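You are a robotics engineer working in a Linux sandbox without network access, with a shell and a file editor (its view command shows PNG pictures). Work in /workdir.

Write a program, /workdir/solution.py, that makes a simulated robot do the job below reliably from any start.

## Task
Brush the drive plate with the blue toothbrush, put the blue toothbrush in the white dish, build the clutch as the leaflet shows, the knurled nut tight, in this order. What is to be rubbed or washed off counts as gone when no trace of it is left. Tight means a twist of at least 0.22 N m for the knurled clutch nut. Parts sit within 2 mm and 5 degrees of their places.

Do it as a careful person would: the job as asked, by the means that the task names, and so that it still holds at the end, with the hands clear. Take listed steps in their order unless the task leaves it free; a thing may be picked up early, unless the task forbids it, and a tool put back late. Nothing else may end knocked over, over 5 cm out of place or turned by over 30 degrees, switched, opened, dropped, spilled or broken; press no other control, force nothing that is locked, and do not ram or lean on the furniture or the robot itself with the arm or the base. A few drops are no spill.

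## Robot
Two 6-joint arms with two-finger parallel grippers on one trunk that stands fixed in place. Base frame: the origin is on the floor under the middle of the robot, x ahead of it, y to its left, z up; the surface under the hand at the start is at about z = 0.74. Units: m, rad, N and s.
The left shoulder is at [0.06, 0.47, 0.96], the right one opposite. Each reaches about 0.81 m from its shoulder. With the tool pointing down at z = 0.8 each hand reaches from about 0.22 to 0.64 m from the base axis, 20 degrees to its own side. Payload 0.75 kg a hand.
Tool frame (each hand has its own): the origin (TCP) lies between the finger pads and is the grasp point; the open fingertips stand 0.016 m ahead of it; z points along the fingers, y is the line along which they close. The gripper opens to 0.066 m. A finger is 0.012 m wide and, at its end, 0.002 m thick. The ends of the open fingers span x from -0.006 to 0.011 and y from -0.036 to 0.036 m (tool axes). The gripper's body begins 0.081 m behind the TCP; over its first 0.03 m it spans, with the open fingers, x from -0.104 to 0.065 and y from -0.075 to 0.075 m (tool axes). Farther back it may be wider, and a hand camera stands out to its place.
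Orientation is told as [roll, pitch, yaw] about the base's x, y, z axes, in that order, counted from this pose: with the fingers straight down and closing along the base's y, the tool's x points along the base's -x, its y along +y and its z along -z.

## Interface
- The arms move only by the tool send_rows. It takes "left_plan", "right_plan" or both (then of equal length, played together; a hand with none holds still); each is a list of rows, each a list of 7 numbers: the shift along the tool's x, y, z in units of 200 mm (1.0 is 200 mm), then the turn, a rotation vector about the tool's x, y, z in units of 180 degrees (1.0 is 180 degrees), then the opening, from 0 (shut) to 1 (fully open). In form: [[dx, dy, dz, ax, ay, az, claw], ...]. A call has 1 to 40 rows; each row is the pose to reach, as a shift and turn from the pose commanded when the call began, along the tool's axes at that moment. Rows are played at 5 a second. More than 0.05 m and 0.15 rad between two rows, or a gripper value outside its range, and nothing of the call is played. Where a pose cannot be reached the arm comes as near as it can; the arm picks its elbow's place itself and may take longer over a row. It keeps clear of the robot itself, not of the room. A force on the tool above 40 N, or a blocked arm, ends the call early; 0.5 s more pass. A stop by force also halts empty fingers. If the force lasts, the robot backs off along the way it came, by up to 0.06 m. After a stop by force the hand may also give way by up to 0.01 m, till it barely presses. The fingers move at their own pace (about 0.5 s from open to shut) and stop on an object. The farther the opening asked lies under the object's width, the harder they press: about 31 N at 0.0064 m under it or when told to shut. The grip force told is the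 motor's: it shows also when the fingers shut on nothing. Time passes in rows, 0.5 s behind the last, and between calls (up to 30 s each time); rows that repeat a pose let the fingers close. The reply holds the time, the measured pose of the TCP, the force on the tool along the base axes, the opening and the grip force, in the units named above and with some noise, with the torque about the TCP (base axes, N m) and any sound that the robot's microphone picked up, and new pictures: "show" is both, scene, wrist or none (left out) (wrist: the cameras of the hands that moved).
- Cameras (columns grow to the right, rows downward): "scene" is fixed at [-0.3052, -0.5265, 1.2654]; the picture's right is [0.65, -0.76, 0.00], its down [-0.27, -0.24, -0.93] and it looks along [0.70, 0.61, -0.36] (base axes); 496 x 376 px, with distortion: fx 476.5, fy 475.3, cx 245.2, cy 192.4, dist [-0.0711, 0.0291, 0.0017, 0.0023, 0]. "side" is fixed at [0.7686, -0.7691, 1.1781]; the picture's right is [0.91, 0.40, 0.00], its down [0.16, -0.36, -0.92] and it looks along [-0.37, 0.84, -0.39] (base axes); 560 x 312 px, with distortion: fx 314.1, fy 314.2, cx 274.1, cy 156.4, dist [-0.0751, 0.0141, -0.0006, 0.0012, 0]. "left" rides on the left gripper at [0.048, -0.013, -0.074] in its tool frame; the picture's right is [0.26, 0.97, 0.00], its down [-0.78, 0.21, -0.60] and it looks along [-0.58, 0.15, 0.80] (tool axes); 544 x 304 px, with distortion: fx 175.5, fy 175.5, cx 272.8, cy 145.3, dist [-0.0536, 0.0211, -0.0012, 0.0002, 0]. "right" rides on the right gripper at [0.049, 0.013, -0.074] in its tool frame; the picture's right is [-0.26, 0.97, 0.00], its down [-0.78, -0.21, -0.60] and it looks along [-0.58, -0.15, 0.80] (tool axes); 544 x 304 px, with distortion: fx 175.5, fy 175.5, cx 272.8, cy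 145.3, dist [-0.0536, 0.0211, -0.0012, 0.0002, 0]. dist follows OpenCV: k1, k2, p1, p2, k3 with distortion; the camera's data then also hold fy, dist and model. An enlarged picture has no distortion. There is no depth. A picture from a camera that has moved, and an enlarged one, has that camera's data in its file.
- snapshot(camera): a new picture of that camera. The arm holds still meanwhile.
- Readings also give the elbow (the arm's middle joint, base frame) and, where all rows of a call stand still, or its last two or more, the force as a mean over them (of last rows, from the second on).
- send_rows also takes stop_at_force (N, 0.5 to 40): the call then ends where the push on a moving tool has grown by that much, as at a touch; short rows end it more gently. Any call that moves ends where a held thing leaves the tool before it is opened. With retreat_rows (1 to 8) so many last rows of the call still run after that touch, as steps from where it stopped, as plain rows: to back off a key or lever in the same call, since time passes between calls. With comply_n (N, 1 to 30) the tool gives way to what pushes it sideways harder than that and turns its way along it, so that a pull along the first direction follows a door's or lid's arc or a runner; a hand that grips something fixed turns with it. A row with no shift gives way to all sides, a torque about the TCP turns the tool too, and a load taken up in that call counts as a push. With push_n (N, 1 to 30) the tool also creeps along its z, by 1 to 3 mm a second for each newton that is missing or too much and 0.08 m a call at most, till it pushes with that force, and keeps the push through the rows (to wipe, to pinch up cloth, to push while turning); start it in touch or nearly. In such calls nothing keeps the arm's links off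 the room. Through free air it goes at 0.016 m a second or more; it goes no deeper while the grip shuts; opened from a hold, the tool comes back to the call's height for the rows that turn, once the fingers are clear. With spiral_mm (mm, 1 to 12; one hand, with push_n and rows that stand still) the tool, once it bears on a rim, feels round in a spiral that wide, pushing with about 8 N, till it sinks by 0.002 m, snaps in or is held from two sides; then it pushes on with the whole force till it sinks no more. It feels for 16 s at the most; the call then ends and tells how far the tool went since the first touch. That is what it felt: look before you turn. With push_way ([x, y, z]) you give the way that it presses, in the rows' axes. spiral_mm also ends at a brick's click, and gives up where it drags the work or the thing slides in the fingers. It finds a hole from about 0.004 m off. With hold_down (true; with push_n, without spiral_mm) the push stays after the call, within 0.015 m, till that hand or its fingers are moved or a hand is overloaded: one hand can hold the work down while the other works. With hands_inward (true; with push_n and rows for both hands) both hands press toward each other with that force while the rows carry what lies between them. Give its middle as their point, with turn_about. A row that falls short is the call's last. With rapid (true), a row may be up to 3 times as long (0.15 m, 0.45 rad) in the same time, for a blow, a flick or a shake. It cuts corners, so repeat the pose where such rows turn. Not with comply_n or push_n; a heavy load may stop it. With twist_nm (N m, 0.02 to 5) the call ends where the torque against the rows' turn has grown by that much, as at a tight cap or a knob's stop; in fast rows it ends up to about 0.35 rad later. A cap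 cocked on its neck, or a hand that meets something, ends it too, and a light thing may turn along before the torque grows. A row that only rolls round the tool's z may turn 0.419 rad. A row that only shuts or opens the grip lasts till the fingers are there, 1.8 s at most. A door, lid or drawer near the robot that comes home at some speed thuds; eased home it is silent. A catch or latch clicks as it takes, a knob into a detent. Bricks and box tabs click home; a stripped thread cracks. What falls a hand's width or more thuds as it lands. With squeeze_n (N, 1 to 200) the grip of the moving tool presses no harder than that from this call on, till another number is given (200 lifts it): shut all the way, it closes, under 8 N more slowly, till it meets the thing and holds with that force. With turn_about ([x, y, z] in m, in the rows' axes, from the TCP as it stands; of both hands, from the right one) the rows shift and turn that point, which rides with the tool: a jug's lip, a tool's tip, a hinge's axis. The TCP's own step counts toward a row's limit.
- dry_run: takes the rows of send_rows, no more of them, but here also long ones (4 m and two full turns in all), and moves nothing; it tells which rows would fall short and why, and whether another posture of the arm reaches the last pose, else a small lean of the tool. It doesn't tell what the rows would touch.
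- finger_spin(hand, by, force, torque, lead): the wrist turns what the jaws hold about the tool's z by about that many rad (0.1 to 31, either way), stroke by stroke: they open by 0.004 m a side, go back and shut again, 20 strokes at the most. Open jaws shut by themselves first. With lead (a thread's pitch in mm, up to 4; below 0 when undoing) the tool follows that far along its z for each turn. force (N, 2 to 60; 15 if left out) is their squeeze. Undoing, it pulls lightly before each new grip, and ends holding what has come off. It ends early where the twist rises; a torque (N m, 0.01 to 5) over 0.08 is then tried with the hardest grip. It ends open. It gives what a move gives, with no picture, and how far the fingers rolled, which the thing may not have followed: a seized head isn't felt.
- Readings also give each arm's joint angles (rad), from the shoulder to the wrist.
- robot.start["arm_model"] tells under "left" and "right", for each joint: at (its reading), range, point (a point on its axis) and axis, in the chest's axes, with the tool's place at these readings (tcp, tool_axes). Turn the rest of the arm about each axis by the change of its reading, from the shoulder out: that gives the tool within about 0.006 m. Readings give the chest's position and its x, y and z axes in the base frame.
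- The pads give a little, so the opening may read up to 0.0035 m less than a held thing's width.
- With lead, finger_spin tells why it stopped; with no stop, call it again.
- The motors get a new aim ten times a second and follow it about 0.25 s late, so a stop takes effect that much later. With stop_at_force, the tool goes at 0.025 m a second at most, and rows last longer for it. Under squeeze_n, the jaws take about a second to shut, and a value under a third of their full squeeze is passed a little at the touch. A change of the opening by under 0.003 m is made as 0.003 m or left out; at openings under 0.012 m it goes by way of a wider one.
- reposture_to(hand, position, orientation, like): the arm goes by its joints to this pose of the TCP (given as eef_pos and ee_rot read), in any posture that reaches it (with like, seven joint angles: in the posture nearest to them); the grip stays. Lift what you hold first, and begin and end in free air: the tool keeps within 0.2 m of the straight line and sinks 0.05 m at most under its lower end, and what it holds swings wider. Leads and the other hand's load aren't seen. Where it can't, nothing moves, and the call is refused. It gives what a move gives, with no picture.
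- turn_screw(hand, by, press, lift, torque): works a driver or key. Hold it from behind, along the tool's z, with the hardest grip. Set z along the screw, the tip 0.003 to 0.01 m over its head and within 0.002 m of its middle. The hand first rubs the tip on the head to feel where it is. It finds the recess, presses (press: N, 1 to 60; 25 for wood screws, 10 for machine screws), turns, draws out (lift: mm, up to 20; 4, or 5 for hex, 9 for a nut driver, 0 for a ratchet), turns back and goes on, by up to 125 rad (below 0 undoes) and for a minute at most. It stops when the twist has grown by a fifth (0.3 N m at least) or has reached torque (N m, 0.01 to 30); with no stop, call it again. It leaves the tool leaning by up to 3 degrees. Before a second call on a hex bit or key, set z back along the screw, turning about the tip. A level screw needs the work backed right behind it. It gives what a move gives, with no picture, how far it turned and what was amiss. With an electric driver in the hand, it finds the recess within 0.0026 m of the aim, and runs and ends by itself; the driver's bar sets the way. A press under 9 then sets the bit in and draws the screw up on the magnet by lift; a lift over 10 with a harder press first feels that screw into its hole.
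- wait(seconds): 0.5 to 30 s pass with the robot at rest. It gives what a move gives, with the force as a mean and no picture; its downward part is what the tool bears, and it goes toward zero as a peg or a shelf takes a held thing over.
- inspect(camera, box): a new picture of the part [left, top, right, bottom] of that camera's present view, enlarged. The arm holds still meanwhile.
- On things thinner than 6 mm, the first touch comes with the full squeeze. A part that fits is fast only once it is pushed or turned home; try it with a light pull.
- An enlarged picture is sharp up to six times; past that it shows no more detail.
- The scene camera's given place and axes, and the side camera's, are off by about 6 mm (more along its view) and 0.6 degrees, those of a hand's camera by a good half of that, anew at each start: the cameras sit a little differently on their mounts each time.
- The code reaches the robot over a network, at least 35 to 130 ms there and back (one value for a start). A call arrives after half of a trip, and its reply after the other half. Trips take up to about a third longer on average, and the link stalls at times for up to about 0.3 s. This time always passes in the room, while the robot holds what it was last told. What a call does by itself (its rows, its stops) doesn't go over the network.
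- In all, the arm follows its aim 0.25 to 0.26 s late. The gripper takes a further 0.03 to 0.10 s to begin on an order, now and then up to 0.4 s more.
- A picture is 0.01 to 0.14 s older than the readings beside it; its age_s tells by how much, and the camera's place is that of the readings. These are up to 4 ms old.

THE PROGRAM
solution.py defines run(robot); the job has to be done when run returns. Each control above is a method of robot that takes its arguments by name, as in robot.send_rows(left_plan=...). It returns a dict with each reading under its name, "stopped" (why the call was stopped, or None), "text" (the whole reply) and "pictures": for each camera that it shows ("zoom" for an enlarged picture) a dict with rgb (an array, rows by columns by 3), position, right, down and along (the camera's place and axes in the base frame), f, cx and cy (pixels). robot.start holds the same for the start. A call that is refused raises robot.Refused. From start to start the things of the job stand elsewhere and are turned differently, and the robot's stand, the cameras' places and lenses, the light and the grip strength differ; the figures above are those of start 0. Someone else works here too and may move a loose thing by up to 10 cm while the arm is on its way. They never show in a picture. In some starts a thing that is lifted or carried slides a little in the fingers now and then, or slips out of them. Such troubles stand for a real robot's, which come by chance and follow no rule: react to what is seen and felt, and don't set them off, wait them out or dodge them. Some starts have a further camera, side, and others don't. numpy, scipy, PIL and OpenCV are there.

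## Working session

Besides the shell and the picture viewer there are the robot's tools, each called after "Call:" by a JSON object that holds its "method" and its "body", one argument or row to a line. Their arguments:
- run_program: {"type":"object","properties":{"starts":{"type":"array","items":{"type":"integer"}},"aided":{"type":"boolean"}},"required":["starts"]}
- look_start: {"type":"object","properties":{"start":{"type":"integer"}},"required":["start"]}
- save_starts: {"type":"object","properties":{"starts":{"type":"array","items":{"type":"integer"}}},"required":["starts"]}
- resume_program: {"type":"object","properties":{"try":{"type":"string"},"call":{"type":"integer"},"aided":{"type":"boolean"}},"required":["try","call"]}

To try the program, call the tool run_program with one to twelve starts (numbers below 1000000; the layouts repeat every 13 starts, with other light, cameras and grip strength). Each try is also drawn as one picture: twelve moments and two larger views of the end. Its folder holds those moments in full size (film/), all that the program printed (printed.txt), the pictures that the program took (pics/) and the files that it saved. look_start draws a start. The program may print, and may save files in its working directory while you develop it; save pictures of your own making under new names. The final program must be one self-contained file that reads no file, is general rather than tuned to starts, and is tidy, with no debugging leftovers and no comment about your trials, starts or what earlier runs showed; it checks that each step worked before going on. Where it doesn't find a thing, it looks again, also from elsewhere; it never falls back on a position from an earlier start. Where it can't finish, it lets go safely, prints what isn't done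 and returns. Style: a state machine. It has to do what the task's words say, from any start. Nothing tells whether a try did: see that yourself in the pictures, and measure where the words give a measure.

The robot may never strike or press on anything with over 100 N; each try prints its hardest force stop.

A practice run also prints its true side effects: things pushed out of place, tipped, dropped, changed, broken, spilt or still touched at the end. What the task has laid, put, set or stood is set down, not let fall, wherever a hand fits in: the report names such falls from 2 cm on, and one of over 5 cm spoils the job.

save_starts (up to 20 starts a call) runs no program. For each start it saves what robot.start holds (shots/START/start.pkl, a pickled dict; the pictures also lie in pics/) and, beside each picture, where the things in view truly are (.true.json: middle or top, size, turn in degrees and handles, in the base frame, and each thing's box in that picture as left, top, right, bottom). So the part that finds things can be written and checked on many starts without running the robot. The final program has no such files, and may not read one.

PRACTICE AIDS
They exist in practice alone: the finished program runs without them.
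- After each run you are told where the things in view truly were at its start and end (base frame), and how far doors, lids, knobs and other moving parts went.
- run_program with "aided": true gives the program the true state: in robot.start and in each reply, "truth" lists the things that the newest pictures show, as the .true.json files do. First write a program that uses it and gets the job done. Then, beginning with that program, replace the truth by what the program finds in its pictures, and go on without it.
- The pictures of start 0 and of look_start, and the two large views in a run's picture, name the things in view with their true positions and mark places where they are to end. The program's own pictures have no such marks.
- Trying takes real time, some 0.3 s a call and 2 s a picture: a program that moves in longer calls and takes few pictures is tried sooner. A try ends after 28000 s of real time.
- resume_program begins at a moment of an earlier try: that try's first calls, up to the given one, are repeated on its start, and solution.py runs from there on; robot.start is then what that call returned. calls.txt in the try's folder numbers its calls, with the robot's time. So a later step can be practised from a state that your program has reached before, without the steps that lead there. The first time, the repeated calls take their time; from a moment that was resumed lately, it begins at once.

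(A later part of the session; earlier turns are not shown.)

```bash
cd /workdir && head -5 runs/045_start200/calls.txt | cut -c1-200; ls runs/045_start200/pics | head -12; cat src/m_job.py
```

```text
1 8.6 s send_rows
2 12.2 s send_rows
3 20.8 s send_rows
4 20.8 s inspect
5 22.2 s send_rows
000_left.json
000_left.png
000_right.json
000_right.png
000_scene.json
000_scene.png
000_side.json
000_side.png
006_zoom.json
006_zoom.png
008_zoom.json
008_zoom.png


# ----------------------------------------------------------------------------- the job

RUBBING = 0.55              # the way that the bristles go on each eighth of the plate
UNDER_BRUSH = flat(-21 * MM, 0, 0)      # the place of the brush's rest
DISH_FLOOR = 4.5 * MM
NUT_ON, NUT_HOME, PITCH = 97.5 * MM, 90 * MM, 1.25 * MM
# The parts in the leaflet's order, with the heights of their undersides.
STEPS = ([(FRICTION, 45.8 * MM), (STEEL, 49.8 * MM), (FRICTION, 51.8 * MM), (PLATE, 52.4 * MM)]
         + [(SPRING, 55.4 * MM)] * 7 + [(COVER, 77.6 * MM), (NUT, NUT_ON)])
# The rims that a part has to pass on its way down, and the play that it has there.
GATES = {PLATE: [(STUD_TOP, 2 * MM), (SHAFT_TOP, 1.2 * MM)], COVER: [(PLATE_TOP, 1.2 * MM)],
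         NUT: [(STUD_TOP, 1 * MM)]}


class Job(Team):
    """The state machine. Each state is a method that returns the next one. After a mishap the
    job takes up again at its phase: the state that decides what the present task still needs."""

    PATIENCE = 60               # states that may pass without progress

    def __init__(self, robot):
        super().__init__(robot)
        self.phase, self.tries = self.calibrate_left, 0
        self.shots = []
        self.stained = list(spokes(8, FIRST_SECTOR + np.pi / 8))    # where the plate is still to be brushed
        self.rounds = 0
        self.cleared = False        # no part lies too close to the jig
        self.seating = None         # the part that was let go on the jig, and its place there
        self.misfits = 0            # times that the part in the hand was offered to its place
        self.coaxings = 0           # times that a hanging disc was drawn toward its seat
        self.turned = 0.0           # how far the nut has been turned
        self.undone = ["brush the drive plate", "put the toothbrush in the dish", "build the clutch",
                       "tighten the nut"]

    def run(self):
        state = self.phase
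        while state:
            self.tries += 1
            if self.tries > self.PATIENCE:
                state = self.begin(self.give_up) if self.phase not in (self.give_up, self.finish) else None
            try:
                state = state and state()
            except Exception as trouble:
                print(f"Trouble: {trouble}.")
                self.note(trouble)
                state = self.recover
        print("Not done: " + "; ".join(self.undone) + "." if self.undone else "The job is done.")

    def note(self, trouble):
        pass

    def begin(self, phase, done=None):
        """Go on to a phase, having made progress."""
        self.phase, self.tries = phase, 0
        if done:
            self.undone.remove(done)
        return phase

    def recover(self):
        """Draw the hand that was at work straight up and clear."""
        hand = self.out
        hand.ease()
        if not hand.held and hand.claw == 0:
            hand.grip(hand.width + 12 * MM)
        lift = max(20 * MM, self.world.lift(move(hand.tool, hand.bulk())))
        if hand.tool[2, 3] < TABLE + 0.16:
            hand.need(hand.slide(hand.raised(hand.tool, lift), 6 * MM))
        if hand.held:
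            hand.check_hold(3)
        fallen = hand.held and hand.held.kind is BRUSH and hand.hold.flush
        return self.right_brush if fallen and self.phase != self.give_up else self.phase

    def give_up(self):
        """Put down what is still held."""
        for hand in self.hands:
            if hand.held and self.tries < 8:
                self.lay_brush() if hand.held.kind is BRUSH else self.put_down(hand)
            elif hand.held:
                self.use(hand).slide(shifted(hand.tool, UP * (TABLE - hand.tool[2, 3])), 4 * MM, stop_at_force=10)
                hand.release(hand.width + 10 * MM, 50 * MM)
        return self.begin(self.finish)

    def finish(self):
        self.out.park()

    # -- getting to know the arms and the table

    def first_scan(self, hand):
        for place, least in zip(SCANS[hand.name], (0.8, 0.75, 0.7, 0.6)):
            self.scan(hand, [place])
            if hand.learn_mount(least):
                break
        else:
            raise Mishap(f"the {hand.name} camera does not show the fingers")
        self.shots = [shot for shot in self.shots if shot[0] is not hand] + self.scan(hand)

    def calibrate_left(self):
        self.world.things.clear()
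        self.first_scan(self.left)
        jigs = Chart(self.shots, STOCK[JIG][0]).things(JIG, self.world)
        if not (jigs and self.left.calibrate(jigs[0], 0.23)):
            raise Mishap("the jig is not to be seen")
        self.world.add(jigs[0])
        self.take_stock(self.shots)
        return self.begin(self.calibrate_right)

    def calibrate_right(self):
        """The left hand sees the plate before and after the right one, in case it is moved meanwhile."""
        plate = self.find(self.left, self.loose(PLATE)[0])
        before = plate.T
        self.first_scan(self.right)
        calibrated = self.right.calibrate(plate, 0.17)
        by_right, plate.T = plate.T, before
        if not (calibrated and self.use(self.left).recognise(plate) and length((plate.T - before)[:2, 3]) < 4 * MM):
            raise Mishap("the drive plate is not where it was")
        self.align(plate.T[:3, 3], by_right[:3, 3])
        return self.begin(self.survey)

    def survey(self):
        """Enter all things anew, now that the pictures fit together, and look again for those missing."""
        self.world.things = self.world.all(JIG) + self.world.all(PLATE)
        if not self.take_stock(self.shots):
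            self.take_stock([shot for hand in self.hands for shot in self.scan(hand, shift=(-0.06, 0.1))])
        for brush in self.world.all(BRUSH):
            self.world.add(Thing(BRUSH_REST, brush.T @ UNDER_BRUSH))
        return self.begin(self.brush)

    # -- brushing

    def brush(self):
        hand = self.right
        if self.left.held:
            self.put_down(self.left)
        if hand.held and hand.held.kind is not BRUSH:
            self.put_down(hand)
        if not hand.held:
            return self.take_brush
        return self.rub if self.stained else self.inspect_plate

    def take_brush(self):
        hand, plate = self.right, self.loose(PLATE)[0]
        brush = self.find(hand, self.loose(BRUSH)[0])
        if brush.level is not None and brush.T[2, 2] > np.cos(4 * DEG):
            self.world.one(BRUSH_REST).T = brush.T @ UNDER_BRUSH
        using = cache(lambda grip: self.planner.righting(hand, brush, grip.T) if brush.lying
                      else (self.planner.rubbing(hand, plate, grip.T).mean(), None))
        grip, _, _ = self.planner.best(hand, brush, using)
        if not grip:
            raise Mishap("the toothbrush is out of reach")
        self.take(hand, brush, grip)
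        return self.right_brush if grip.flush else self.phase

    def right_brush(self):
        """Lay a toothbrush that had fallen over down on its bristles."""
        hand, brush = self.right, self.right.held
        _, place = self.planner.righting(hand, brush, hand.hold.T)
        path = place @ righting_path(hand.hold.T)
        hand.travel(shifted(path[0], UP * 25 * MM))
        hand.need(hand.poise(shifted(path[0], UP * 12 * MM), within=2 * MM))
        hand.need(hand.slide(path[0], 4 * MM))
        hand.need(hand.send([hand.joints_for(T) for T in (*path, path[-1])], squeeze_n=8))
        hand.note("flip", hand.miss(path[-1]))
        hand.release(hand.width + 8 * MM, 0)
        brush.T, brush.level = place @ pose(-BRUSH_HEAD * [1, 0, 0]) @ ON_BRISTLES, TABLE
        hand.need(hand.slide(hand.tool @ pose(-UP * 30 * MM), 6 * MM))
        return self.take_brush

    def turn_plate(self):
        """Move and turn the plate so that the brush reaches what is left to do."""
        hand, grasp = self.right, self.right.grasp
        costs_at = cache(lambda x, y: self.planner.rubbing(hand, Thing(PLATE, flat(x, y, TABLE)), grasp))

        def brushing(plate, _):
            angles = np.array(self.stained) + yaw_of(plate.T) - hand.bearing(plate.middle)
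            return 2 * costs_at(*plate.T[:2, 3])[np.floor(angles / (np.pi / 4)).astype(int) % 8].mean()

        if self.tries > 10:
            self.lay_brush()
        self.shift(self.loose(PLATE)[0], hand, brushing)
        return self.brush

    def rub(self):
        """Rub one part of the plate, as low as makes the bristles drag. The plate creeps under
        them, so it is looked at anew each time."""
        hand = self.right
        plate = self.find(hand, self.loose(PLATE)[0])
        self.use(hand).check_hold(2)
        slid = step_of(inv(hand.hold.T) @ hand.grasp)
        if length(slid[:3]) > 10 * MM or length(slid[3:]) > 18 * DEG:
            self.lay_brush()
            return self.brush
        for angle in self.stained:
            T, half, cost = self.planner.stroke(hand, plate, angle, hand.grasp)
            if cost < AWKWARD:
                break
        else:
            return self.turn_plate
        bristles = move(inv(hand.grasp), BRISTLES)
        reach = length((move(T, bristles) - hand.chain.shoulder)[:2])
        hand.travel(shifted(T, UP * 17 * MM))
        hand.need(hand.poise(shifted(T, UP * 7.5 * MM), bristles, 2.5 * MM))
        plate.known, height, lag, rubbed = False, 7.5 * MM, 0.0, 0.0
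        while rubbed < RUBBING:
            bears = lag > 3.5 * MM
            if not bears:
                height -= 0.7 * MM + 0.6 * max(0.0, hand.miss(T, bristles)[2] - 1 * MM)
            elif lag > 10 * MM:
                height += 0.7 * MM
            if abs(height) > 12 * MM:
                raise Mishap("the bristles do not run on the drive plate")
            middle, swing = hand.joints_for(shifted(T, UP * height)), half + np.clip(lag, 0, 6 * MM)
            hand.goal = np.r_[hand.goal[0], middle[1:]]
            sides = (0, -1, -1, 0, 1, 1) * (3 if bears else 1)
            hand.need(hand.send([middle + np.eye(6)[0] * side * swing / reach for side in sides]))
            lag = (hand.goal[0] - hand.q[0]) * reach
            rubbed += 12 * max(swing - lag, 4 * MM) * (bears and lag > 3 * MM)
            hand.note("rub", height, lag, hand.miss(T, bristles)[2])
        hand.need(hand.slide(hand.raised(hand.tool, 40 * MM), 8 * MM))
        self.stained.remove(angle)
        return self.begin(self.brush)

    def inspect_plate(self):
        """Look at the plate from several sides for brown that is left."""
        hand = self.right
        plate, tints = self.find(hand, self.loose(PLATE)[0]), []
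        for aside, lean in ((0, 0.6), (-0.9, 0.4), (0.9, 0.3), (0, 0)):
            if self.use(hand).view(plate.middle, 0.19, aside, lean):
                view = hand.picture(plate.points, 25 * MM)
                if hand.sight(plate, 3 * MM, 3 * DEG, view):
                    tints.append(browning(view, inv(hand.camera(view)) @ plate.T))
                    hand.note("tint", tints[-1] / 10)
            if len(tints) > 1 and np.isfinite(tints).any(0).all():
                break
        if not tints:
            raise Mishap("the drive plate is not to be seen")
        brown = np.any(np.nan_to_num(tints) > CLEAN, 0).reshape(8, 2).any(1)
        self.rounds += 1
        if brown.any() and self.rounds < 4:
            self.stained = list(spokes(8, FIRST_SECTOR + np.pi / 8)[brown])
            return self.begin(self.brush)
        return self.begin(self.stow, None if brown.any() else "brush the drive plate")

    def lay_brush(self):
        """Lay the toothbrush in the dish, on its bristles."""
        hand = self.right
        dish = self.find(hand, self.loose(DISH)[0])
        lying = pose((BRISTLES[0], 0, DISH_FLOOR)) @ SCRUBBING
        places = [flat(*dish.T[:2, 3], TABLE, yaw_of(dish.T) + turn + askew * DEG) @ lying
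                  for turn in (0, np.pi) for askew in (0, -8, 8)]
        place = self.planner.place_for(self.use(hand), places, 25 * MM)
        if place is None:
            raise Mishap("the dish is out of reach")
        hand.set_down(place)

    def stow(self):
        """Put the toothbrush in the dish, and see that it lies there."""
        if self.right.held:
            self.lay_brush()
        brush, dish = self.find(self.right, self.loose(BRUSH)[0]), self.find(self.right, self.loose(DISH)[0])
        if np.all(np.abs(move(inv(dish.T), brush.points)[:, :2]) < np.array([118, 48]) * MM):
            return self.begin(self.build, "put the toothbrush in the dish")
        return self.take_brush

    # -- building

    @property
    def step(self):
        return STEPS[sum(thing.fitted for thing in self.world.things)]

    def seats(self):
        """The poses in which the next part may sit on the jig."""
        (kind, height), jig = self.step, self.world.one(JIG).T
        if kind is SPRING:
            standing = [spring.T[:3, 3] for spring in self.world.all(SPRING) if spring.fitted]
            return [flat(*hole[:2], jig[2, 3] + height, yaw) for hole in move(self.world.one(PLATE).T, HOLES)
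                    for yaw in HEADINGS if all(length(hole - other) > 15 * MM for other in standing)]
        yaws = spokes(round(2 * np.pi / kind.shape.period), KEY) if kind.shape.period else HEADINGS
        return [jig @ flat(0, 0, height, yaw) for yaw in yaws]

    def round_shaft(self, part):
        """Whether a disc hangs round the jig's shaft."""
        x, y, z = part.T[:3, 3] - self.world.one(JIG).T[:3, 3]
        return part.kind in DISCS and np.hypot(x, y) < 24 * MM and z < STUD_TOP

    def places(self, part):
        """The poses in which the part may be let go on the jig, and how high over them it is brought there."""
        places, height = self.seats(), self.step[1]
        if part.kind in DISCS:
            places, height = [shifted(seat, UP * (HUB_TOP + 2 * MM - height)) for seat in places], HUB_TOP + 2 * MM
        if self.round_shaft(part):
            return [place for place in places if abs(yaw_of(inv(place) @ part.T)) < 65 * DEG], 25 * MM
        return places, 20 * MM if part.kind is SPRING else STUD_TOP + 11 * MM - height

    def build(self):
        if self.right.held:
            self.put_down(self.right)
        if self.left.held:
            return self.fit_part
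        return self.check_seat if self.seating else self.take_part if self.cleared else self.clear_jig

    def clear_jig(self):
        """Move away the parts that the growing clutch would shut in."""
        hand, jig = self.left, self.world.one(JIG)
        for part in self.world.all(NUT) + self.world.all(COVER) + self.world.all(SPRING):
            if self.tries < 12 and not part.moves and length(part.middle - jig.middle) < 0.17:
                cost = min(self.planner.taking_later(hand, part), 4 * AWKWARD)
                if cost > AWKWARD / 2 and self.shift(
                        part, hand, lambda part, _: self.planner.taking_later(hand, part), 3 * cost):
                    return self.build
        self.cleared = True
        return self.begin(self.build)

    def take_part(self):
        """Take the next part, the farthest first. What the left hand cannot use as it lies is moved first."""
        hand = self.left
        part = max(self.loose(self.step[0]),
                   key=lambda part: (part.level is None) + length(part.middle - hand.chain.shoulder))
        near = length((part.middle - hand.chain.shoulder)[:2]) < hand.REACH
        part = self.find(hand if near else self.right, part)
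        seats = sorted(self.seats(), key=lambda seat: abs(yaw_of(inv(seat) @ part.T)))
        for seat in seats:
            if part.sits_in(seat):
                self.seating = part, seat
                return self.check_seat
        placing = self.planner.placing(hand, part, *self.places(part))
        grip, _, cost = self.planner.best(hand, part, placing) if near else (None, None, np.inf)
        in_line = abs(yaw_of(inv(seats[0]) @ part.T)) < 4.5 * DEG
        if self.round_shaft(part) and (cost == np.inf or in_line and self.coaxings < 3):
            self.seating = part, seats[0]
            return self.coax_disc
        limit = cost - 3 * (1 + part.moves)
        if limit < 1 or not self.shift(
                part, hand, lambda moved, most: self.planner.best(hand, moved, placing, most)[2], limit):
            self.take(hand, part, grip)
        self.misfits = self.coaxings = 0
        return self.build

    def coax_disc(self):
        """Draw a disc that hangs on the hub's edge over it, so that it drops into its seat."""
        hand, grip = self.use(self.left), self.planner.coaxing(self.left, self.seating[0])
        self.coaxings += 1 if grip else 3
        if grip:
            hand.reach(self.world.one(JIG), grip, 22 * MM)
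            hand.grip(grip.width, 5)
            hand.release(grip.width + 6 * MM, 57 * MM)
        return self.check_seat

    def fit_part(self):
        hand, kind, part = self.use(self.left), self.step[0], self.left.held
        part.T = hand.tool @ inv(hand.grasp)
        places, rise = self.places(part)
        place = self.planner.place_for(hand, places, rise)
        self.misfits += 1
        if place is None or self.misfits > 3:
            self.put_down(hand)
            part.known = False
            return self.build
        if not self.round_shaft(part):
            hand.travel(shifted(place, UP * rise) @ hand.grasp)
            hand.check_hold(2)
        fit = self.fit_disc if kind in DISCS else self.fit_spring if kind is SPRING else self.fit_on_shaft
        self.seating = part, fit(place)
        hand.release(hand.width + (5 if kind in DISCS else 9) * MM, 57 * MM if kind in DISCS else 38 * MM)
        return self.check_seat

    def line_up(self, base, place, rim):
        """Hold the part just over the rim that it has to pass, and see both from there.
        `place` gives the part's pose at a height, from the pose of its base."""
        hand = self.left
        hand.need(hand.poise(place(rim + 4 * MM) @ hand.grasp, inv(hand.grasp)[:3, 3]))
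        hand.check_hold(1)
        hand.sight(base, 0.7 * MM, 0.4 * DEG)
        hand.need(hand.poise(place(rim + 4 * MM) @ hand.grasp, inv(hand.grasp)[:3, 3]))

    def fit_disc(self, place):
        """The inner finger stops on the hub, so the disc goes on with its far side low and drops the rest."""
        hand, jig, height = self.left, self.world.one(JIG), self.step[1]
        yaw = yaw_of(inv(jig.T) @ place)

        def dipped(lift):
            """The disc's pose, dipped as far as its seat allows, and the stud behind the inner finger.
            In the hand, a disc looks a little farther from the camera than it is."""
            tips, fingers = (move(hand.grasp, finger_points(hand.width + 2 * MM, back)) for back in (0, 60 * MM))
            near = unit(np.r_[tips.mean(0)[:2], 0])
            inner = (tips @ near).min()
            top = HUB_TOP + max(0.0, 0.6 * MM - tips[:, 2].min())
            for dip in np.linspace(np.clip((top - height - 0.8 * MM) / (inner + 50 * MM), 0, 5 * DEG), 0, 11):
                T = flat(0, 0, 0, yaw) @ pose(UP * (top - dip * inner), rot(np.cross(near, UP) * dip))
                if JIG.shape.distance(move(T, fingers) + UP * MM).min() > -0.8 * MM:
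                    break
            ahead = unit((jig.middle - (hand.tool @ hand.mount)[:3, 3]) * [1, 1, 0])
            return shifted(jig.T @ T, UP * lift + ahead * 0.35 * MM)

        hand.need(hand.slide(dipped(18 * MM) @ hand.grasp, 8 * MM))
        self.line_up(jig, dipped, 5 * MM)
        bias = np.zeros(3)
        for leeway in np.linspace(0, 1, 8):
            hand.need(hand.stroke(shifted(dipped(-1 * MM), bias) @ hand.grasp, 10 * MM))
            miss = hand.held_miss(dipped(0))
            hand.note("disc", miss, yaw_of(inv(dipped(0)) @ hand.tool @ inv(hand.grasp)), dipped(0))
            if length(miss[:2]) < (0.5 + 0.6 * leeway) * MM and miss[2] < (0.8 + 2.4 * leeway) * MM:
                return jig.T @ flat(0, 0, height, yaw)
            bias[:2] = np.clip(bias - 0.4 * miss, -0.8 * MM, 0.8 * MM)[:2]
        raise Mishap(f"the {hand.held.kind.name} does not go onto the hub")

    def fit_spring(self, place):
        hand, plate = self.left, self.world.one(PLATE)
        hole = (inv(plate.T) @ place)[:3, 3] * [1, 1, 0]

        def at(z):
            return flat(*move(plate.T, hole + UP * z), yaw_of(place))

        self.line_up(plate, at, FACE)
        if not hand.enter(at(FACE), 1.9 * MM, 0.9 * MM):
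            raise Mishap("the spring does not go into its hole")
        hand.settle(at(2 * MM))
        # The plate has play on its key. If it has come to stand askew, the spring draws it back.
        round_way = unit(np.cross(UP, plate.T[:3, :3] @ hole))
        askew = (wrap(yaw_of(inv(self.world.one(JIG).T) @ plate.T) - KEY) * length(hole)
                 + hand.held_miss(at(0)) @ round_way)
        if abs(askew) > 1.7 * MM:
            hand.need(hand.slide(shifted(hand.tool_at(hand.goal), -0.7 * askew * round_way), 1 * MM))
            hand.note("draw", askew, hand.held_miss(at(3 * MM)) @ round_way)
        return at(3 * MM)

    def fit_on_shaft(self, place):
        hand, jig, (kind, height) = self.left, self.world.one(JIG), self.step
        yaw, top = yaw_of(inv(jig.T) @ place), GATES[kind][0][0]

        def at(z, twist=0):
            return jig.T @ flat(0, 0, z, yaw + twist * DEG)

        hand.need(hand.slide(at(top + 10 * MM) @ hand.grasp, 6 * MM))
        self.line_up(jig, at, top)
        if not all(hand.enter(at(rim), 2.8 * MM, play) for rim, play in GATES[kind]):
            raise Mishap(f"the {kind.name} does not go onto the shaft")
        for twist in (0, 2, 0, -2, 4, -4) if kind is PLATE else (0, 0):
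            if hand.settle(at(height, twist)) < 2.5 * MM:
                if twist:
                    hand.settle(at(height))
                return at(height)
        raise Mishap(f"the {kind.name} does not go home")

    def follow_plate(self):
        """See how the drive plate stands on its key now; the move by which it got there."""
        plate = self.world.one(PLATE)
        before = plate.T
        self.left.sight(plate, 0.7 * MM, 1.5 * DEG)
        for spring in self.world.all(SPRING):
            spring.T = plate.T @ inv(before) @ spring.T if spring.fitted else spring.T
        return plate.T @ inv(before)

    def sits(self, part, seat):
        """Whether a part is seen at its seat, from where the hand is or else from two more sides.
        If not, it is left at the pose in which it was seen last."""
        hand, seen = self.use(self.left), seat
        for side, doubt in ((None, 0.7 * MM), ((0, 0.1), 1 * MM), ((0.9, 0.4), 4 * MM)):
            part.T, part.level = seat, None
            if side and not hand.view(part.middle, 0.12 + 0.8 * part.kind.radius, *side):
                continue
            if part.kind is SPRING:
                part.T = seat = self.follow_plate() @ seat
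            if hand.sight(part, doubt, 3 * DEG):
                seen = part.T
                if part.sits_in(seat):
                    return True
        part.T = seen
        return False

    def check_seat(self):
        part, seat = self.seating
        sits, self.seating = self.sits(part, seat), None
        if not sits:
            raise Mishap(f"the {part.kind.name} does not sit in its place")
        part.T, part.level, part.fitted = flat(*part.T[:2, 3], seat[2, 3], yaw_of(part.T)), seat[2, 3], True
        if part.kind is NUT:
            return self.begin(self.tighten, "build the clutch")
        return self.begin(self.build)

    # -- tightening

    def tighten(self):
        """Turn the nut stroke by stroke, until it has twice in a row withstood the wrist."""
        hand, jig, nut = self.use(self.left), self.world.one(JIG), self.world.one(NUT)
        travel = 2 * np.pi * (NUT_ON - NUT_HOME) / PITCH

        def at(yaw, lift=0.0):
            height = max(NUT_HOME, NUT_ON - PITCH * (self.turned + first - yaw) / (2 * np.pi))
            return flat(*move(jig.T, UP * (height + lift)), yaw) @ grasp

        grasp, first, last = self.planner.turns(hand, nut)
        hand.claw = NUT_OPENING / OPENING
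        hand.travel(at(first, 30 * MM))
        hand.sight(jig, 0.7 * MM, 0.4 * DEG)
        hand.need(hand.poise(at(first, 6 * MM)))
        stops = 0
        while stops < 2:
            if length(hand.miss(at(first, 0.5 * MM))) > 1.5 * MM:
                hand.need(hand.poise(at(first, 0.5 * MM), within=1.2 * MM))
            hand.ease()
            hand.grip(0)
            if abs(hand.width - 2 * NUT.radius + 1.5 * MM) > 3.5 * MM:
                raise Mishap("the fingers missed the knurled nut")
            slow = stops > 0 or self.turned > travel + 1.5
            yaws = np.arange(first, max(last, first - 1) if slow else last, -0.03 if slow else -0.13)[1:]
            twist = 0.36 if slow and self.turned < travel + 4 else 0.26
            arrived = hand.send([hand.joints_for(at(yaw, -0.6 * MM)) for yaw in yaws], twist_nm=twist)
            hand.need(arrived or hand.says("the torque grew"))
            stroke = (first - yaw_of(hand.tool @ inv(grasp)) + 0.5) % (2 * np.pi) - 0.5
            hand.note("turn", stroke / DEG / 1e3, self.turned / DEG / 1e3, twist, hand.miss(at(first - stroke)), hand.reply["left_torque"])
            self.turned += max(0.0, stroke)
            stops = 0 if arrived or self.turned < travel - 2 else stops + 1
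            hand.grip(NUT_OPENING, 3)
            if stops < 2:
                back = np.linspace(first - stroke, first + 0.03, 2 + int(abs(stroke) / 0.35))[1:]
                lift = PITCH * (first - back) / (2 * np.pi) * (self.turned < travel)
                hand.need(hand.send([hand.joints_for(at(yaw, z + 0.5 * MM)) for yaw, z in zip(back, lift)]
                                    + [hand.joints_for(at(first, 0.5 * MM))] * 2, rapid=True))
            self.tries += 0.5
            if self.tries > self.PATIENCE:
                raise Mishap("the knurled nut does not come tight")
        hand.release(NUT_OPENING, 38 * MM)
        if not self.sits(nut, jig.T @ flat(0, 0, NUT_HOME)):
            self.turned = travel - 2 * np.pi * max(0.0, nut.T[2, 3] - jig.T[2, 3] - NUT_HOME) / PITCH
            raise Mishap("the knurled nut is not down on the cover")
        return self.begin(self.finish, "tighten the nut")


def run(robot):
    Job(robot).run()
```

```bash
cd /workdir && cat runs/045_start200/pics/006_zoom.json; echo; ls runs/045_start200/pics/*.png | sed 's/.*\///' | tr '\n' ' '; echo; awk '{print $4}' runs/045_start200/calls.txt | sort | uniq -c; cat mont.py
```

```text
{"position": [0.1874, 0.5161, 1.0488], "right": [-0.3164, 0.9485, -0.0135], "down": [0.6463, 0.2259, 0.7288], "along": [0.6944, 0.2219, -0.6845], "f": 329.0, "cx": 263.0, "cy": 282.5, "age_s": 0.028}
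000_left.png 000_right.png 000_scene.png 000_side.png 006_zoom.png 008_zoom.png 010_zoom.png 012_zoom.png 015_zoom.png 018_zoom.png 020_zoom.png 023_zoom.png 026_zoom.png 029_zoom.png 031_zoom.png 034_zoom.png 037_zoom.png 039_zoom.png 043_zoom.png 046_zoom.png 049_zoom.png 052_zoom.png 058_zoom.png 060_zoom.png 062_zoom.png 064_zoom.png 067_zoom.png 069_zoom.png 072_zoom.png 074_zoom.png 077_zoom.png 079_zoom.png 082_zoom.png 084_zoom.png 087_zoom.png 089_zoom.png 096_zoom.png 103_zoom.png 105_zoom.png 112_zoom.png 115_zoom.png 116_zoom.png 137_zoom.png 138_zoom.png 156_zoom.png 157_zoom.png 181_zoom.png 182_zoom.png 199_zoom.png 200_zoom.png 220_zoom.png 221_zoom.png 239_zoom.png 240_zoom.png 246_zoom.png 248_zoom.png 257_zoom.png 260_zoom.png 270_zoom.png 271_zoom.png 289_zoom.png 290_zoom.png 311_zoom.png 314_zoom.png 316_zoom.png 318_zoom.png 320_zoom.png 322_zoom.png 331_zoom.png 334_zoom.png 338_zoom.png 340_zoom.png 347_zoom.png 349_zoom.png 356_zoom.png 357_zoom.png 369_zoom.png 371_zoom.png 373_zoom.png 384_zoom.png 386_zoom.png 389_zoom.png 390_zoom.png 398_zoom.png 401_zoom.png 403_zoom.png 413_zoom.png 415_zoom.png 421_zoom.png 422_zoom.png 435_zoom.png 437_zoom.png 439_zoom.png 446_zoom.png 448_zoom.png 453_zoom.png 454_zoom.png 463_zoom.png 465_zoom.png 467_zoom.png 473_zoom.png 476_zoom.png 481_zoom.png 482_zoom.png 492_zoom.png 493_zoom.png 495_zoom.png 497_zoom.png 505_zoom.png 507_zoom.png 512_zoom.png 513_zoom.png 519_zoom.png 520_zoom.png 522_zoom.png 525_zoom.png 530_zoom.png 532_zoom.png 534_zoom.png 535_zoom.png 542_zoom.png 543_zoom.png 545_zoom.png 547_zoom.png 553_zoom.png 555_zoom.png 559_zoom.png 560_zoom.png 569_zoom.png 570_zoom.png 572_zoom.png 574_zoom.png 581_zoom.png 583_zoom.png 588_zoom.png 589_zoom.png 597_zoom.png 598_zoom.png 600_zoom.png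 602_zoom.png 609_zoom.png 612_zoom.png 616_zoom.png 617_zoom.png 625_zoom.png 626_zoom.png 628_zoom.png 630_zoom.png 637_zoom.png 640_zoom.png 645_zoom.png 646_zoom.png 655_zoom.png 656_zoom.png 658_zoom.png 660_zoom.png 668_zoom.png 670_zoom.png 675_zoom.png 676_zoom.png 685_zoom.png 687_zoom.png 689_zoom.png 695_zoom.png 697_zoom.png 703_zoom.png 704_zoom.png 713_zoom.png 715_zoom.png 778_zoom.png 
    166 inspect
    553 send_rows
import sys,cv2,numpy as np,os
def mont(files,out,cols=3,scale=1.0):
    ims=[]
    for f in files:
        im=cv2.imread(f)
        if scale!=1: im=cv2.resize(im,None,fx=scale,fy=scale,interpolation=cv2.INTER_CUBIC if scale>1 else cv2.INTER_AREA)
        cv2.putText(im,os.path.basename(f)[:-4],(3,14),0,0.5,(0,255,255),1)
        ims.append(im)
    h=max(i.shape[0] for i in ims); w=max(i.shape[1] for i in ims)
    ims=[np.pad(i,((0,h-i.shape[0]),(0,w-i.shape[1]),(0,0))) for i in ims]
    while len(ims)%cols: ims.append(ims[0]*0)
    cv2.imwrite(out,np.vstack([np.hstack(ims[i:i+cols]) for i in range(0,len(ims),cols)]))
if __name__=='__main__':
    mont(sys.argv[3:],'/workdir/v/a.png',int(sys.argv[1]),float(sys.argv[2]))
```

```bash
cd /workdir && cat > chk.py <<'E'
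# contact sheet per run: plate before brushing, three views after, last close view of the clutch
import sys,glob,os,cv2,numpy as np
rows=[]
for run in sys.argv[1:]:
    fs=sorted(glob.glob(f'runs/{run}/pics/*_zoom.png'),key=lambda f:int(os.path.basename(f).split('_')[0]))
    n=[int(os.path.basename(f).split('_')[0]) for f in fs]
    g=[i for i in range(1,len(n)-2) if n[i]-n[i-1]>=16 and n[i]<n[-1]*0.62]
    # the end of the last cluster of rubbing gaps
    last=g[-1]
    pick=[g[0]-2,last+1,last+2,last+3,len(fs)-1]
    ims=[]
    for i in pick:
        im=cv2.imread(fs[i]); s=320/max(im.shape[:2]); im=cv2.resize(im,None,fx=s,fy=s,interpolation=cv2.INTER_AREA)
        im=np.clip(im*(150/np.percentile(im,90)),0,255).astype(np.uint8)
        im=np.pad(im,((0,320-im.shape[0]),(0,320-im.shape[1]),(0,0)))
        cv2.putText(im,f'{run[4:]} {n[i]}',(3,14),0,0.5,(0,255,255),1); ims.append(im)
    rows.append(np.hstack(ims))
cv2.imwrite('v/a.png',np.vstack(rows))
E
python3 chk.py 045_start200 045_start201 045_start202 045_start203
```

```text
(no output)
```

View /workdir/v/a.png

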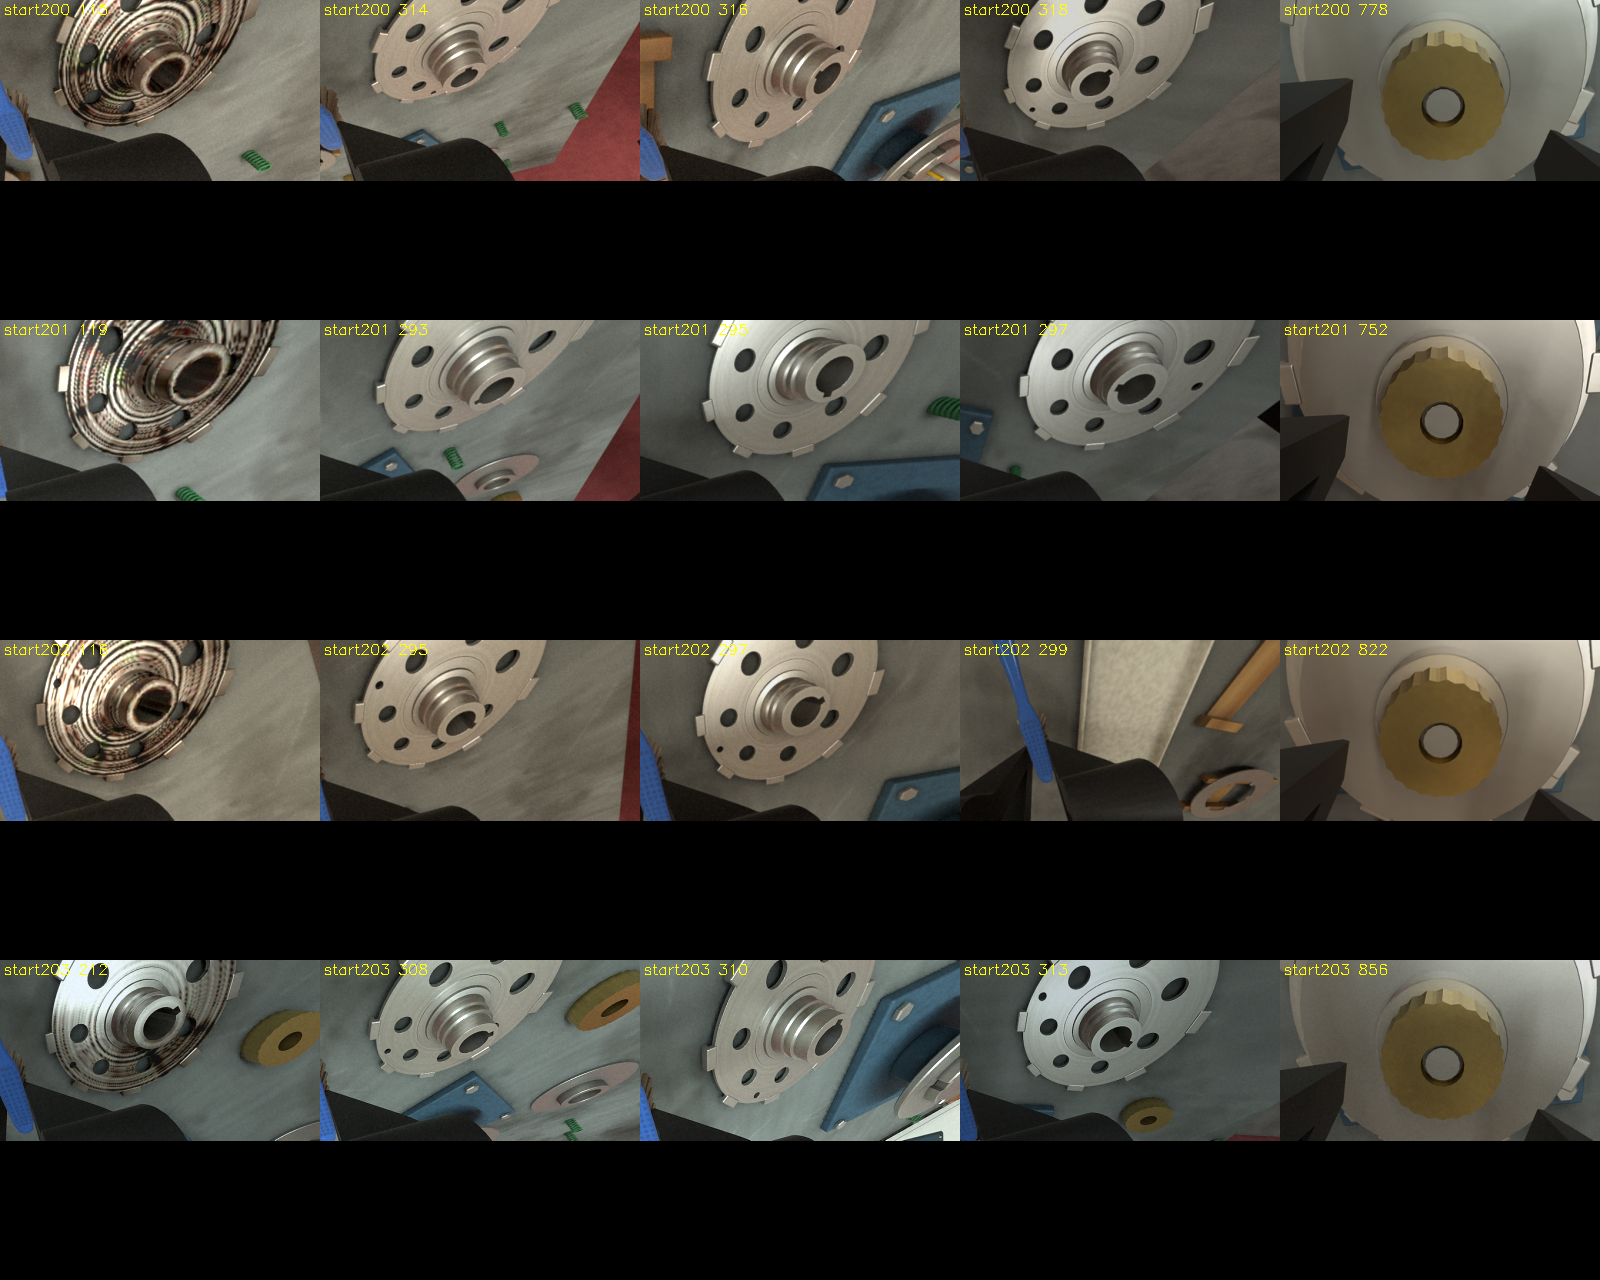

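Call:
{"method": "run_program", "body": {
  "starts": [204,205,206,207]
}}

```text
start 204: the program ran to its end; ended at 1818 s after 750 calls; force stops 0; side effects: none; picture: runs/046_start204/film.png
truly, at the start (base frame, m): blue toothbrush middle [0.438, -0.185, 0.755], turned 0.0 degrees; drive plate middle [0.402, -0.064, 0.757], turned 71.0 degrees; brush dish top [0.441, -0.329, 0.744], turned -64.0 degrees; friction disc middle [0.579, 0.283, 0.756], turned -90.0 degrees; steel disc middle [0.587, -0.1, 0.755], turned -97.0 degrees; friction disc middle [0.637, 0.43, 0.756], turned -89.0 degrees; clutch spring middle [0.287, 0.149, 0.751], turned 93.0 degrees; clutch spring middle [0.437, 0.302, 0.751], turned 143.0 degrees; clutch spring middle [0.502, 0.306, 0.751], turned 5.0 degrees; clutch spring middle [0.446, 0.219, 0.751], turned 46.0 degrees; clutch spring middle [0.286, 0.216, 0.751], turned -39.0 degrees; clutch spring middle [0.441, 0.344, 0.751], turned -72.0 degrees; clutch spring middle [0.639, 0.152, 0.751], turned -34.0 degrees; spring cover middle [0.369, 0.177, 0.746], turned 82.0 degrees; knurled clutch nut middle [0.366, 0.304, 0.747], turned -157.0 degrees; brush rest middle [0.416, -0.185, 0.748], turned 0.0 degrees
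truly, at the end (base frame, m): blue toothbrush middle [0.442, -0.326, 0.748], turned 26.0 degrees; drive plate middle [0.52, 0.12, 0.809], turned -89.0 degrees; brush dish top [0.441, -0.329, 0.744], turned -64.0 degrees; friction disc middle [0.52, 0.12, 0.793], turned -135.0 degrees; steel disc middle [0.52, 0.12, 0.791], turned 150.0 degrees; friction disc middle [0.52, 0.12, 0.788], turned -135.0 degrees; clutch spring middle [0.518, 0.082, 0.806], turned -145.0 degrees; clutch spring middle [0.489, 0.098, 0.806], turned -169.0 degrees; clutch spring middle [0.484, 0.13, 0.806], turned -27.0 degrees; clutch spring middle [0.506, 0.155, 0.806], turned 32.0 degrees; clutch spring middle [0.549, 0.095, 0.806], turned 66.0 degrees; clutch spring middle [0.539, 0.153, 0.806], turned -13.0 degrees; clutch spring middle [0.558, 0.127, 0.806], turned -64.0 degrees; spring cover middle [0.521, 0.12, 0.823], turned 156.0 degrees; knurled clutch nut middle [0.52, 0.12, 0.837], turned -58.0 degrees; white dish middle [0.441, -0.329, 0.75], turned -64.0 degrees
The job is done.

start 205: the program ran to its end; ended at 1728 s after 736 calls; force stops 0; side effects: none; picture: runs/046_start205/film.png
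truly, at the start (base frame, m): blue toothbrush middle [0.355, -0.188, 0.755], turned -2.0 degrees; drive plate middle [0.337, -0.042, 0.757], turned -31.0 degrees; brush dish top [0.404, -0.291, 0.744], turned -87.0 degrees; friction disc middle [0.549, 0.277, 0.756], turned -75.0 degrees; steel disc middle [0.571, -0.051, 0.755], turned -111.0 degrees; friction disc middle [0.456, 0.501, 0.756], turned -68.0 degrees; clutch spring middle [0.573, 0.46, 0.751], turned 26.0 degrees; clutch spring middle [0.359, 0.258, 0.751], turned 105.0 degrees; clutch spring middle [0.284, 0.461, 0.751], turned 134.0 degrees; clutch spring middle [0.406, 0.237, 0.751], turned 169.0 degrees; clutch spring middle [0.268, 0.529, 0.751], turned -136.0 degrees; clutch spring middle [0.622, 0.508, 0.751], turned 22.0 degrees; clutch spring middle [0.435, 0.215, 0.751], turned 108.0 degrees; spring cover middle [0.307, 0.122, 0.746], turned -62.0 degrees; knurled clutch nut middle [0.317, 0.316, 0.747], turned -3.0 degrees; brush rest middle [0.334, -0.187, 0.748], turned -2.0 degrees
truly, at the end (base frame, m): blue toothbrush middle [0.407, -0.29, 0.748], turned 11.0 degrees; drive plate middle [0.47, 0.12, 0.809], turned -92.0 degrees; brush dish top [0.404, -0.291, 0.744], turned -87.0 degrees; friction disc middle [0.47, 0.12, 0.788], turned -135.0 degrees; steel disc middle [0.47, 0.12, 0.791], turned -31.0 degrees; friction disc middle [0.47, 0.119, 0.793], turned -135.0 degrees; clutch spring middle [0.434, 0.132, 0.806], turned -20.0 degrees; clutch spring middle [0.508, 0.124, 0.806], turned -165.0 degrees; clutch spring middle [0.497, 0.093, 0.806], turned -136.0 degrees; clutch spring middle [0.49, 0.152, 0.806], turned 154.0 degrees; clutch spring middle [0.466, 0.082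, 0.806], turned -97.0 degrees; clutch spring middle [0.457, 0.156, 0.806], turned 93.0 degrees; spring cover middle [0.47, 0.12, 0.823], turned -47.0 degrees; knurled clutch nut middle [0.47, 0.12, 0.837], turned -9.0 degrees; wooden rest middle [0.456, 0.501, 0.747], turned -68.0 degrees; white dish middle [0.404, -0.291, 0.75], turned -87.0 degrees
Trouble: the friction disc does not go onto the hub.
Trouble: the spring is not where it was.
The job is done.

start 206: the program ran to its end; ended at 1810 s after 739 calls; force stops 0; side effects: none; picture: runs/046_start206/film.png
truly, at the start (base frame, m): blue toothbrush middle [0.413, -0.114, 0.755], turned -2.0 degrees; drive plate middle [0.414, 0.016, 0.757], turned -103.0 degrees; brush dish top [0.495, -0.284, 0.744], turned -112.0 degrees; friction disc middle [0.584, 0.332, 0.756], turned -92.0 degrees; steel disc middle [0.579, -0.046, 0.755], turned -88.0 degrees; friction disc middle [0.594, 0.521, 0.756], turned -115.0 degrees; clutch spring middle [0.463, 0.261, 0.751], turned -78.0 degrees; clutch spring middle [0.323, 0.357, 0.751], turned -104.0 degrees; clutch spring middle [0.484, 0.411, 0.751], turned 77.0 degrees; clutch spring middle [0.564, 0.42, 0.751], turned 68.0 degrees; clutch spring middle [0.492, 0.331, 0.751], turned 48.0 degrees; clutch spring middle [0.487, 0.53, 0.751], turned -61.0 degrees; clutch spring middle [0.475, 0.295, 0.751], turned -77.0 degrees; spring cover middle [0.36, 0.245, 0.746], turned 77.0 degrees; knurled clutch nut middle [0.396, 0.134, 0.747], turned 154.0 degrees; brush rest middle [0.391, -0.113, 0.748], turned -1.0 degrees
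truly, at the end (base frame, m): blue toothbrush middle [0.501, -0.289, 0.748], turned -31.0 degrees; drive plate middle [0.52, 0.17, 0.809], turned -90.0 degrees; brush dish top [0.495, -0.284, 0.744], turned -112.0 degrees; friction disc middle [0.519, 0.17, 0.788], turned -135.0 degrees; steel disc middle [0.52, 0.17, 0.791], turned -151.0 degrees; friction disc middle [0.52, 0.17, 0.793], turned -135.0 degrees; clutch spring middle [0.484, 0.182, 0.806], turned -93.0 degrees; clutch spring middle [0.558, 0.176, 0.806], turned 29.0 degrees; clutch spring middle [0.506, 0.206, 0.806], turned 58.0 degrees; clutch spring middle [0.517, 0.132, 0.806], turned -61.0 degrees; clutch spring middle [0.54, 0.203, 0.806], turned -77.0 degrees; spring cover middle [0.521, 0.17, 0.823], turned 61.0 degrees; knurled clutch nut middle [0.52, 0.17, 0.837], turned 148.0 degrees; wooden rest middle [0.594, 0.521, 0.747], turned -115.0 degrees; white dish middle [0.495, -0.284, 0.75], turned -112.0 degrees; wooden rest middle [0.585, 0.332, 0.747], turned -92.0 degrees
Trouble: the spring cover slipped out of the hand.
The job is done.

start 207: the program ran to its end; ended at 1803 s after 731 calls; force stops 0; side effects: none; picture: runs/046_start207/film.png
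truly, at the start (base frame, m): blue toothbrush middle [0.398, -0.086, 0.755], turned -1.0 degrees; drive plate middle [0.358, 0.019, 0.757], turned 87.0 degrees; brush dish top [0.539, -0.235, 0.744], turned -116.0 degrees; friction disc middle [0.573, 0.418, 0.756], turned -86.0 degrees; steel disc middle [0.546, 0.02, 0.755], turned -73.0 degrees; friction disc middle [0.579, 0.572, 0.756], turned -80.0 degrees; clutch spring middle [0.396, 0.456, 0.751], turned 17.0 degrees; clutch spring middle [0.376, 0.626, 0.751], turned 45.0 degrees; clutch spring middle [0.422, 0.535, 0.751], turned -115.0 degrees; clutch spring middle [0.375, 0.559, 0.751], turned -99.0 degrees; clutch spring middle [0.355, 0.503, 0.751], turned 43.0 degrees; clutch spring middle [0.485, 0.507, 0.751], turned -163.0 degrees; clutch spring middle [0.489, 0.346, 0.751], turned 77.0 degrees; spring cover middle [0.368, 0.292, 0.746], turned -146.0 degrees; knurled clutch nut middle [0.622, 0.221, 0.747], turned 140.0 degrees; brush rest middle [0.376, -0.086, 0.748], turned 0.0 degrees
truly, at the end (base frame, m): blue toothbrush middle [0.546, -0.237, 0.748], turned -18.0 degrees; drive plate middle [0.519, 0.22, 0.809], turned -90.0 degrees; brush dish top [0.54, -0.235, 0.744], turned -116.0 degrees; friction disc middle [0.52, 0.22, 0.793], turned -136.0 degrees; steel disc middle [0.52, 0.22, 0.791], turned -30.0 degrees; friction disc middle [0.52, 0.22, 0.788], turned -135.0 degrees; clutch spring middle [0.517, 0.182, 0.806], turned -29.0 degrees; clutch spring middle [0.488, 0.199, 0.806], turned -30.0 degrees; clutch spring middle [0.539, 0.253, 0.806], turned -161.0 degrees; clutch spring middle [0.558, 0.226, 0.806], turned -128.0 degrees; clutch spring middle [0.548, 0.194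, 0.806], turned -106.0 degrees; clutch spring middle [0.506, 0.255, 0.806], turned 166.0 degrees; clutch spring middle [0.484, 0.231, 0.806], turned 61.0 degrees; spring cover middle [0.519, 0.22, 0.823], turned -144.0 degrees; knurled clutch nut middle [0.52, 0.22, 0.837], turned -128.0 degrees; wooden rest middle [0.573, 0.418, 0.747], turned -86.0 degrees
The job is done.
```

```bash
cd /workdir && cat > chk.py <<'E'
# contact sheet per run: plate before brushing, two views after, the view with most spring-green, last view of the clutch
import sys,glob,os,cv2,numpy as np
rows=[]
for run in sys.argv[1:]:
    fs=sorted(glob.glob(f'runs/{run}/pics/*_zoom.png'),key=lambda f:int(os.path.basename(f).split('_')[0]))
    n=[int(os.path.basename(f).split('_')[0]) for f in fs]
    g=[i for i in range(1,len(n)-2) if n[i]-n[i-1]>=16 and n[i]<n[-1]*0.62]
    last=g[-1]
    def blobs(i):
        im=cv2.imread(fs[i]); h=cv2.cvtColor(im,cv2.COLOR_BGR2HSV)
        m=((h[...,0]>45)&(h[...,0]<85)&(h[...,1]>110)&(h[...,2]>25)).astype(np.uint8)
        m=cv2.morphologyEx(m,cv2.MORPH_CLOSE,np.ones((9,9)))
        k,_,st,_=cv2.connectedComponentsWithStats(m)
        return (st[1:,4]>250).sum()
    late=list(range(len(fs)-36,len(fs)-8))
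    best=sorted(late,key=lambda i:(blobs(i),i))[-2:]
    pick=[g[0]-2,last+1,last+2]+best+[len(fs)-1]
    ims=[]
    for i in pick:
        im=cv2.imread(fs[i]); s=min(320/im.shape[1],200/im.shape[0]); im=cv2.resize(im,None,fx=s,fy=s,interpolation=cv2.INTER_AREA)
        im=np.clip(im*(150/np.percentile(im,90)),0,255).astype(np.uint8)[:200,:320]
        im=np.pad(im,((0,200-im.shape[0]),(0,320-im.shape[1]),(0,0)))
        cv2.putText(im,f'{run[4:]} {n[i]}',(3,14),0,0.5,(0,255,255),1); ims.append(im)
    rows.append(np.hstack(ims))
cv2.imwrite('v/a.png',np.vstack(rows))
E
python3 chk.py 045_start200 045_start201 045_start202 045_start203 046_start204 046_start205 046_start206 046_start207
```

```text
(no output)
```

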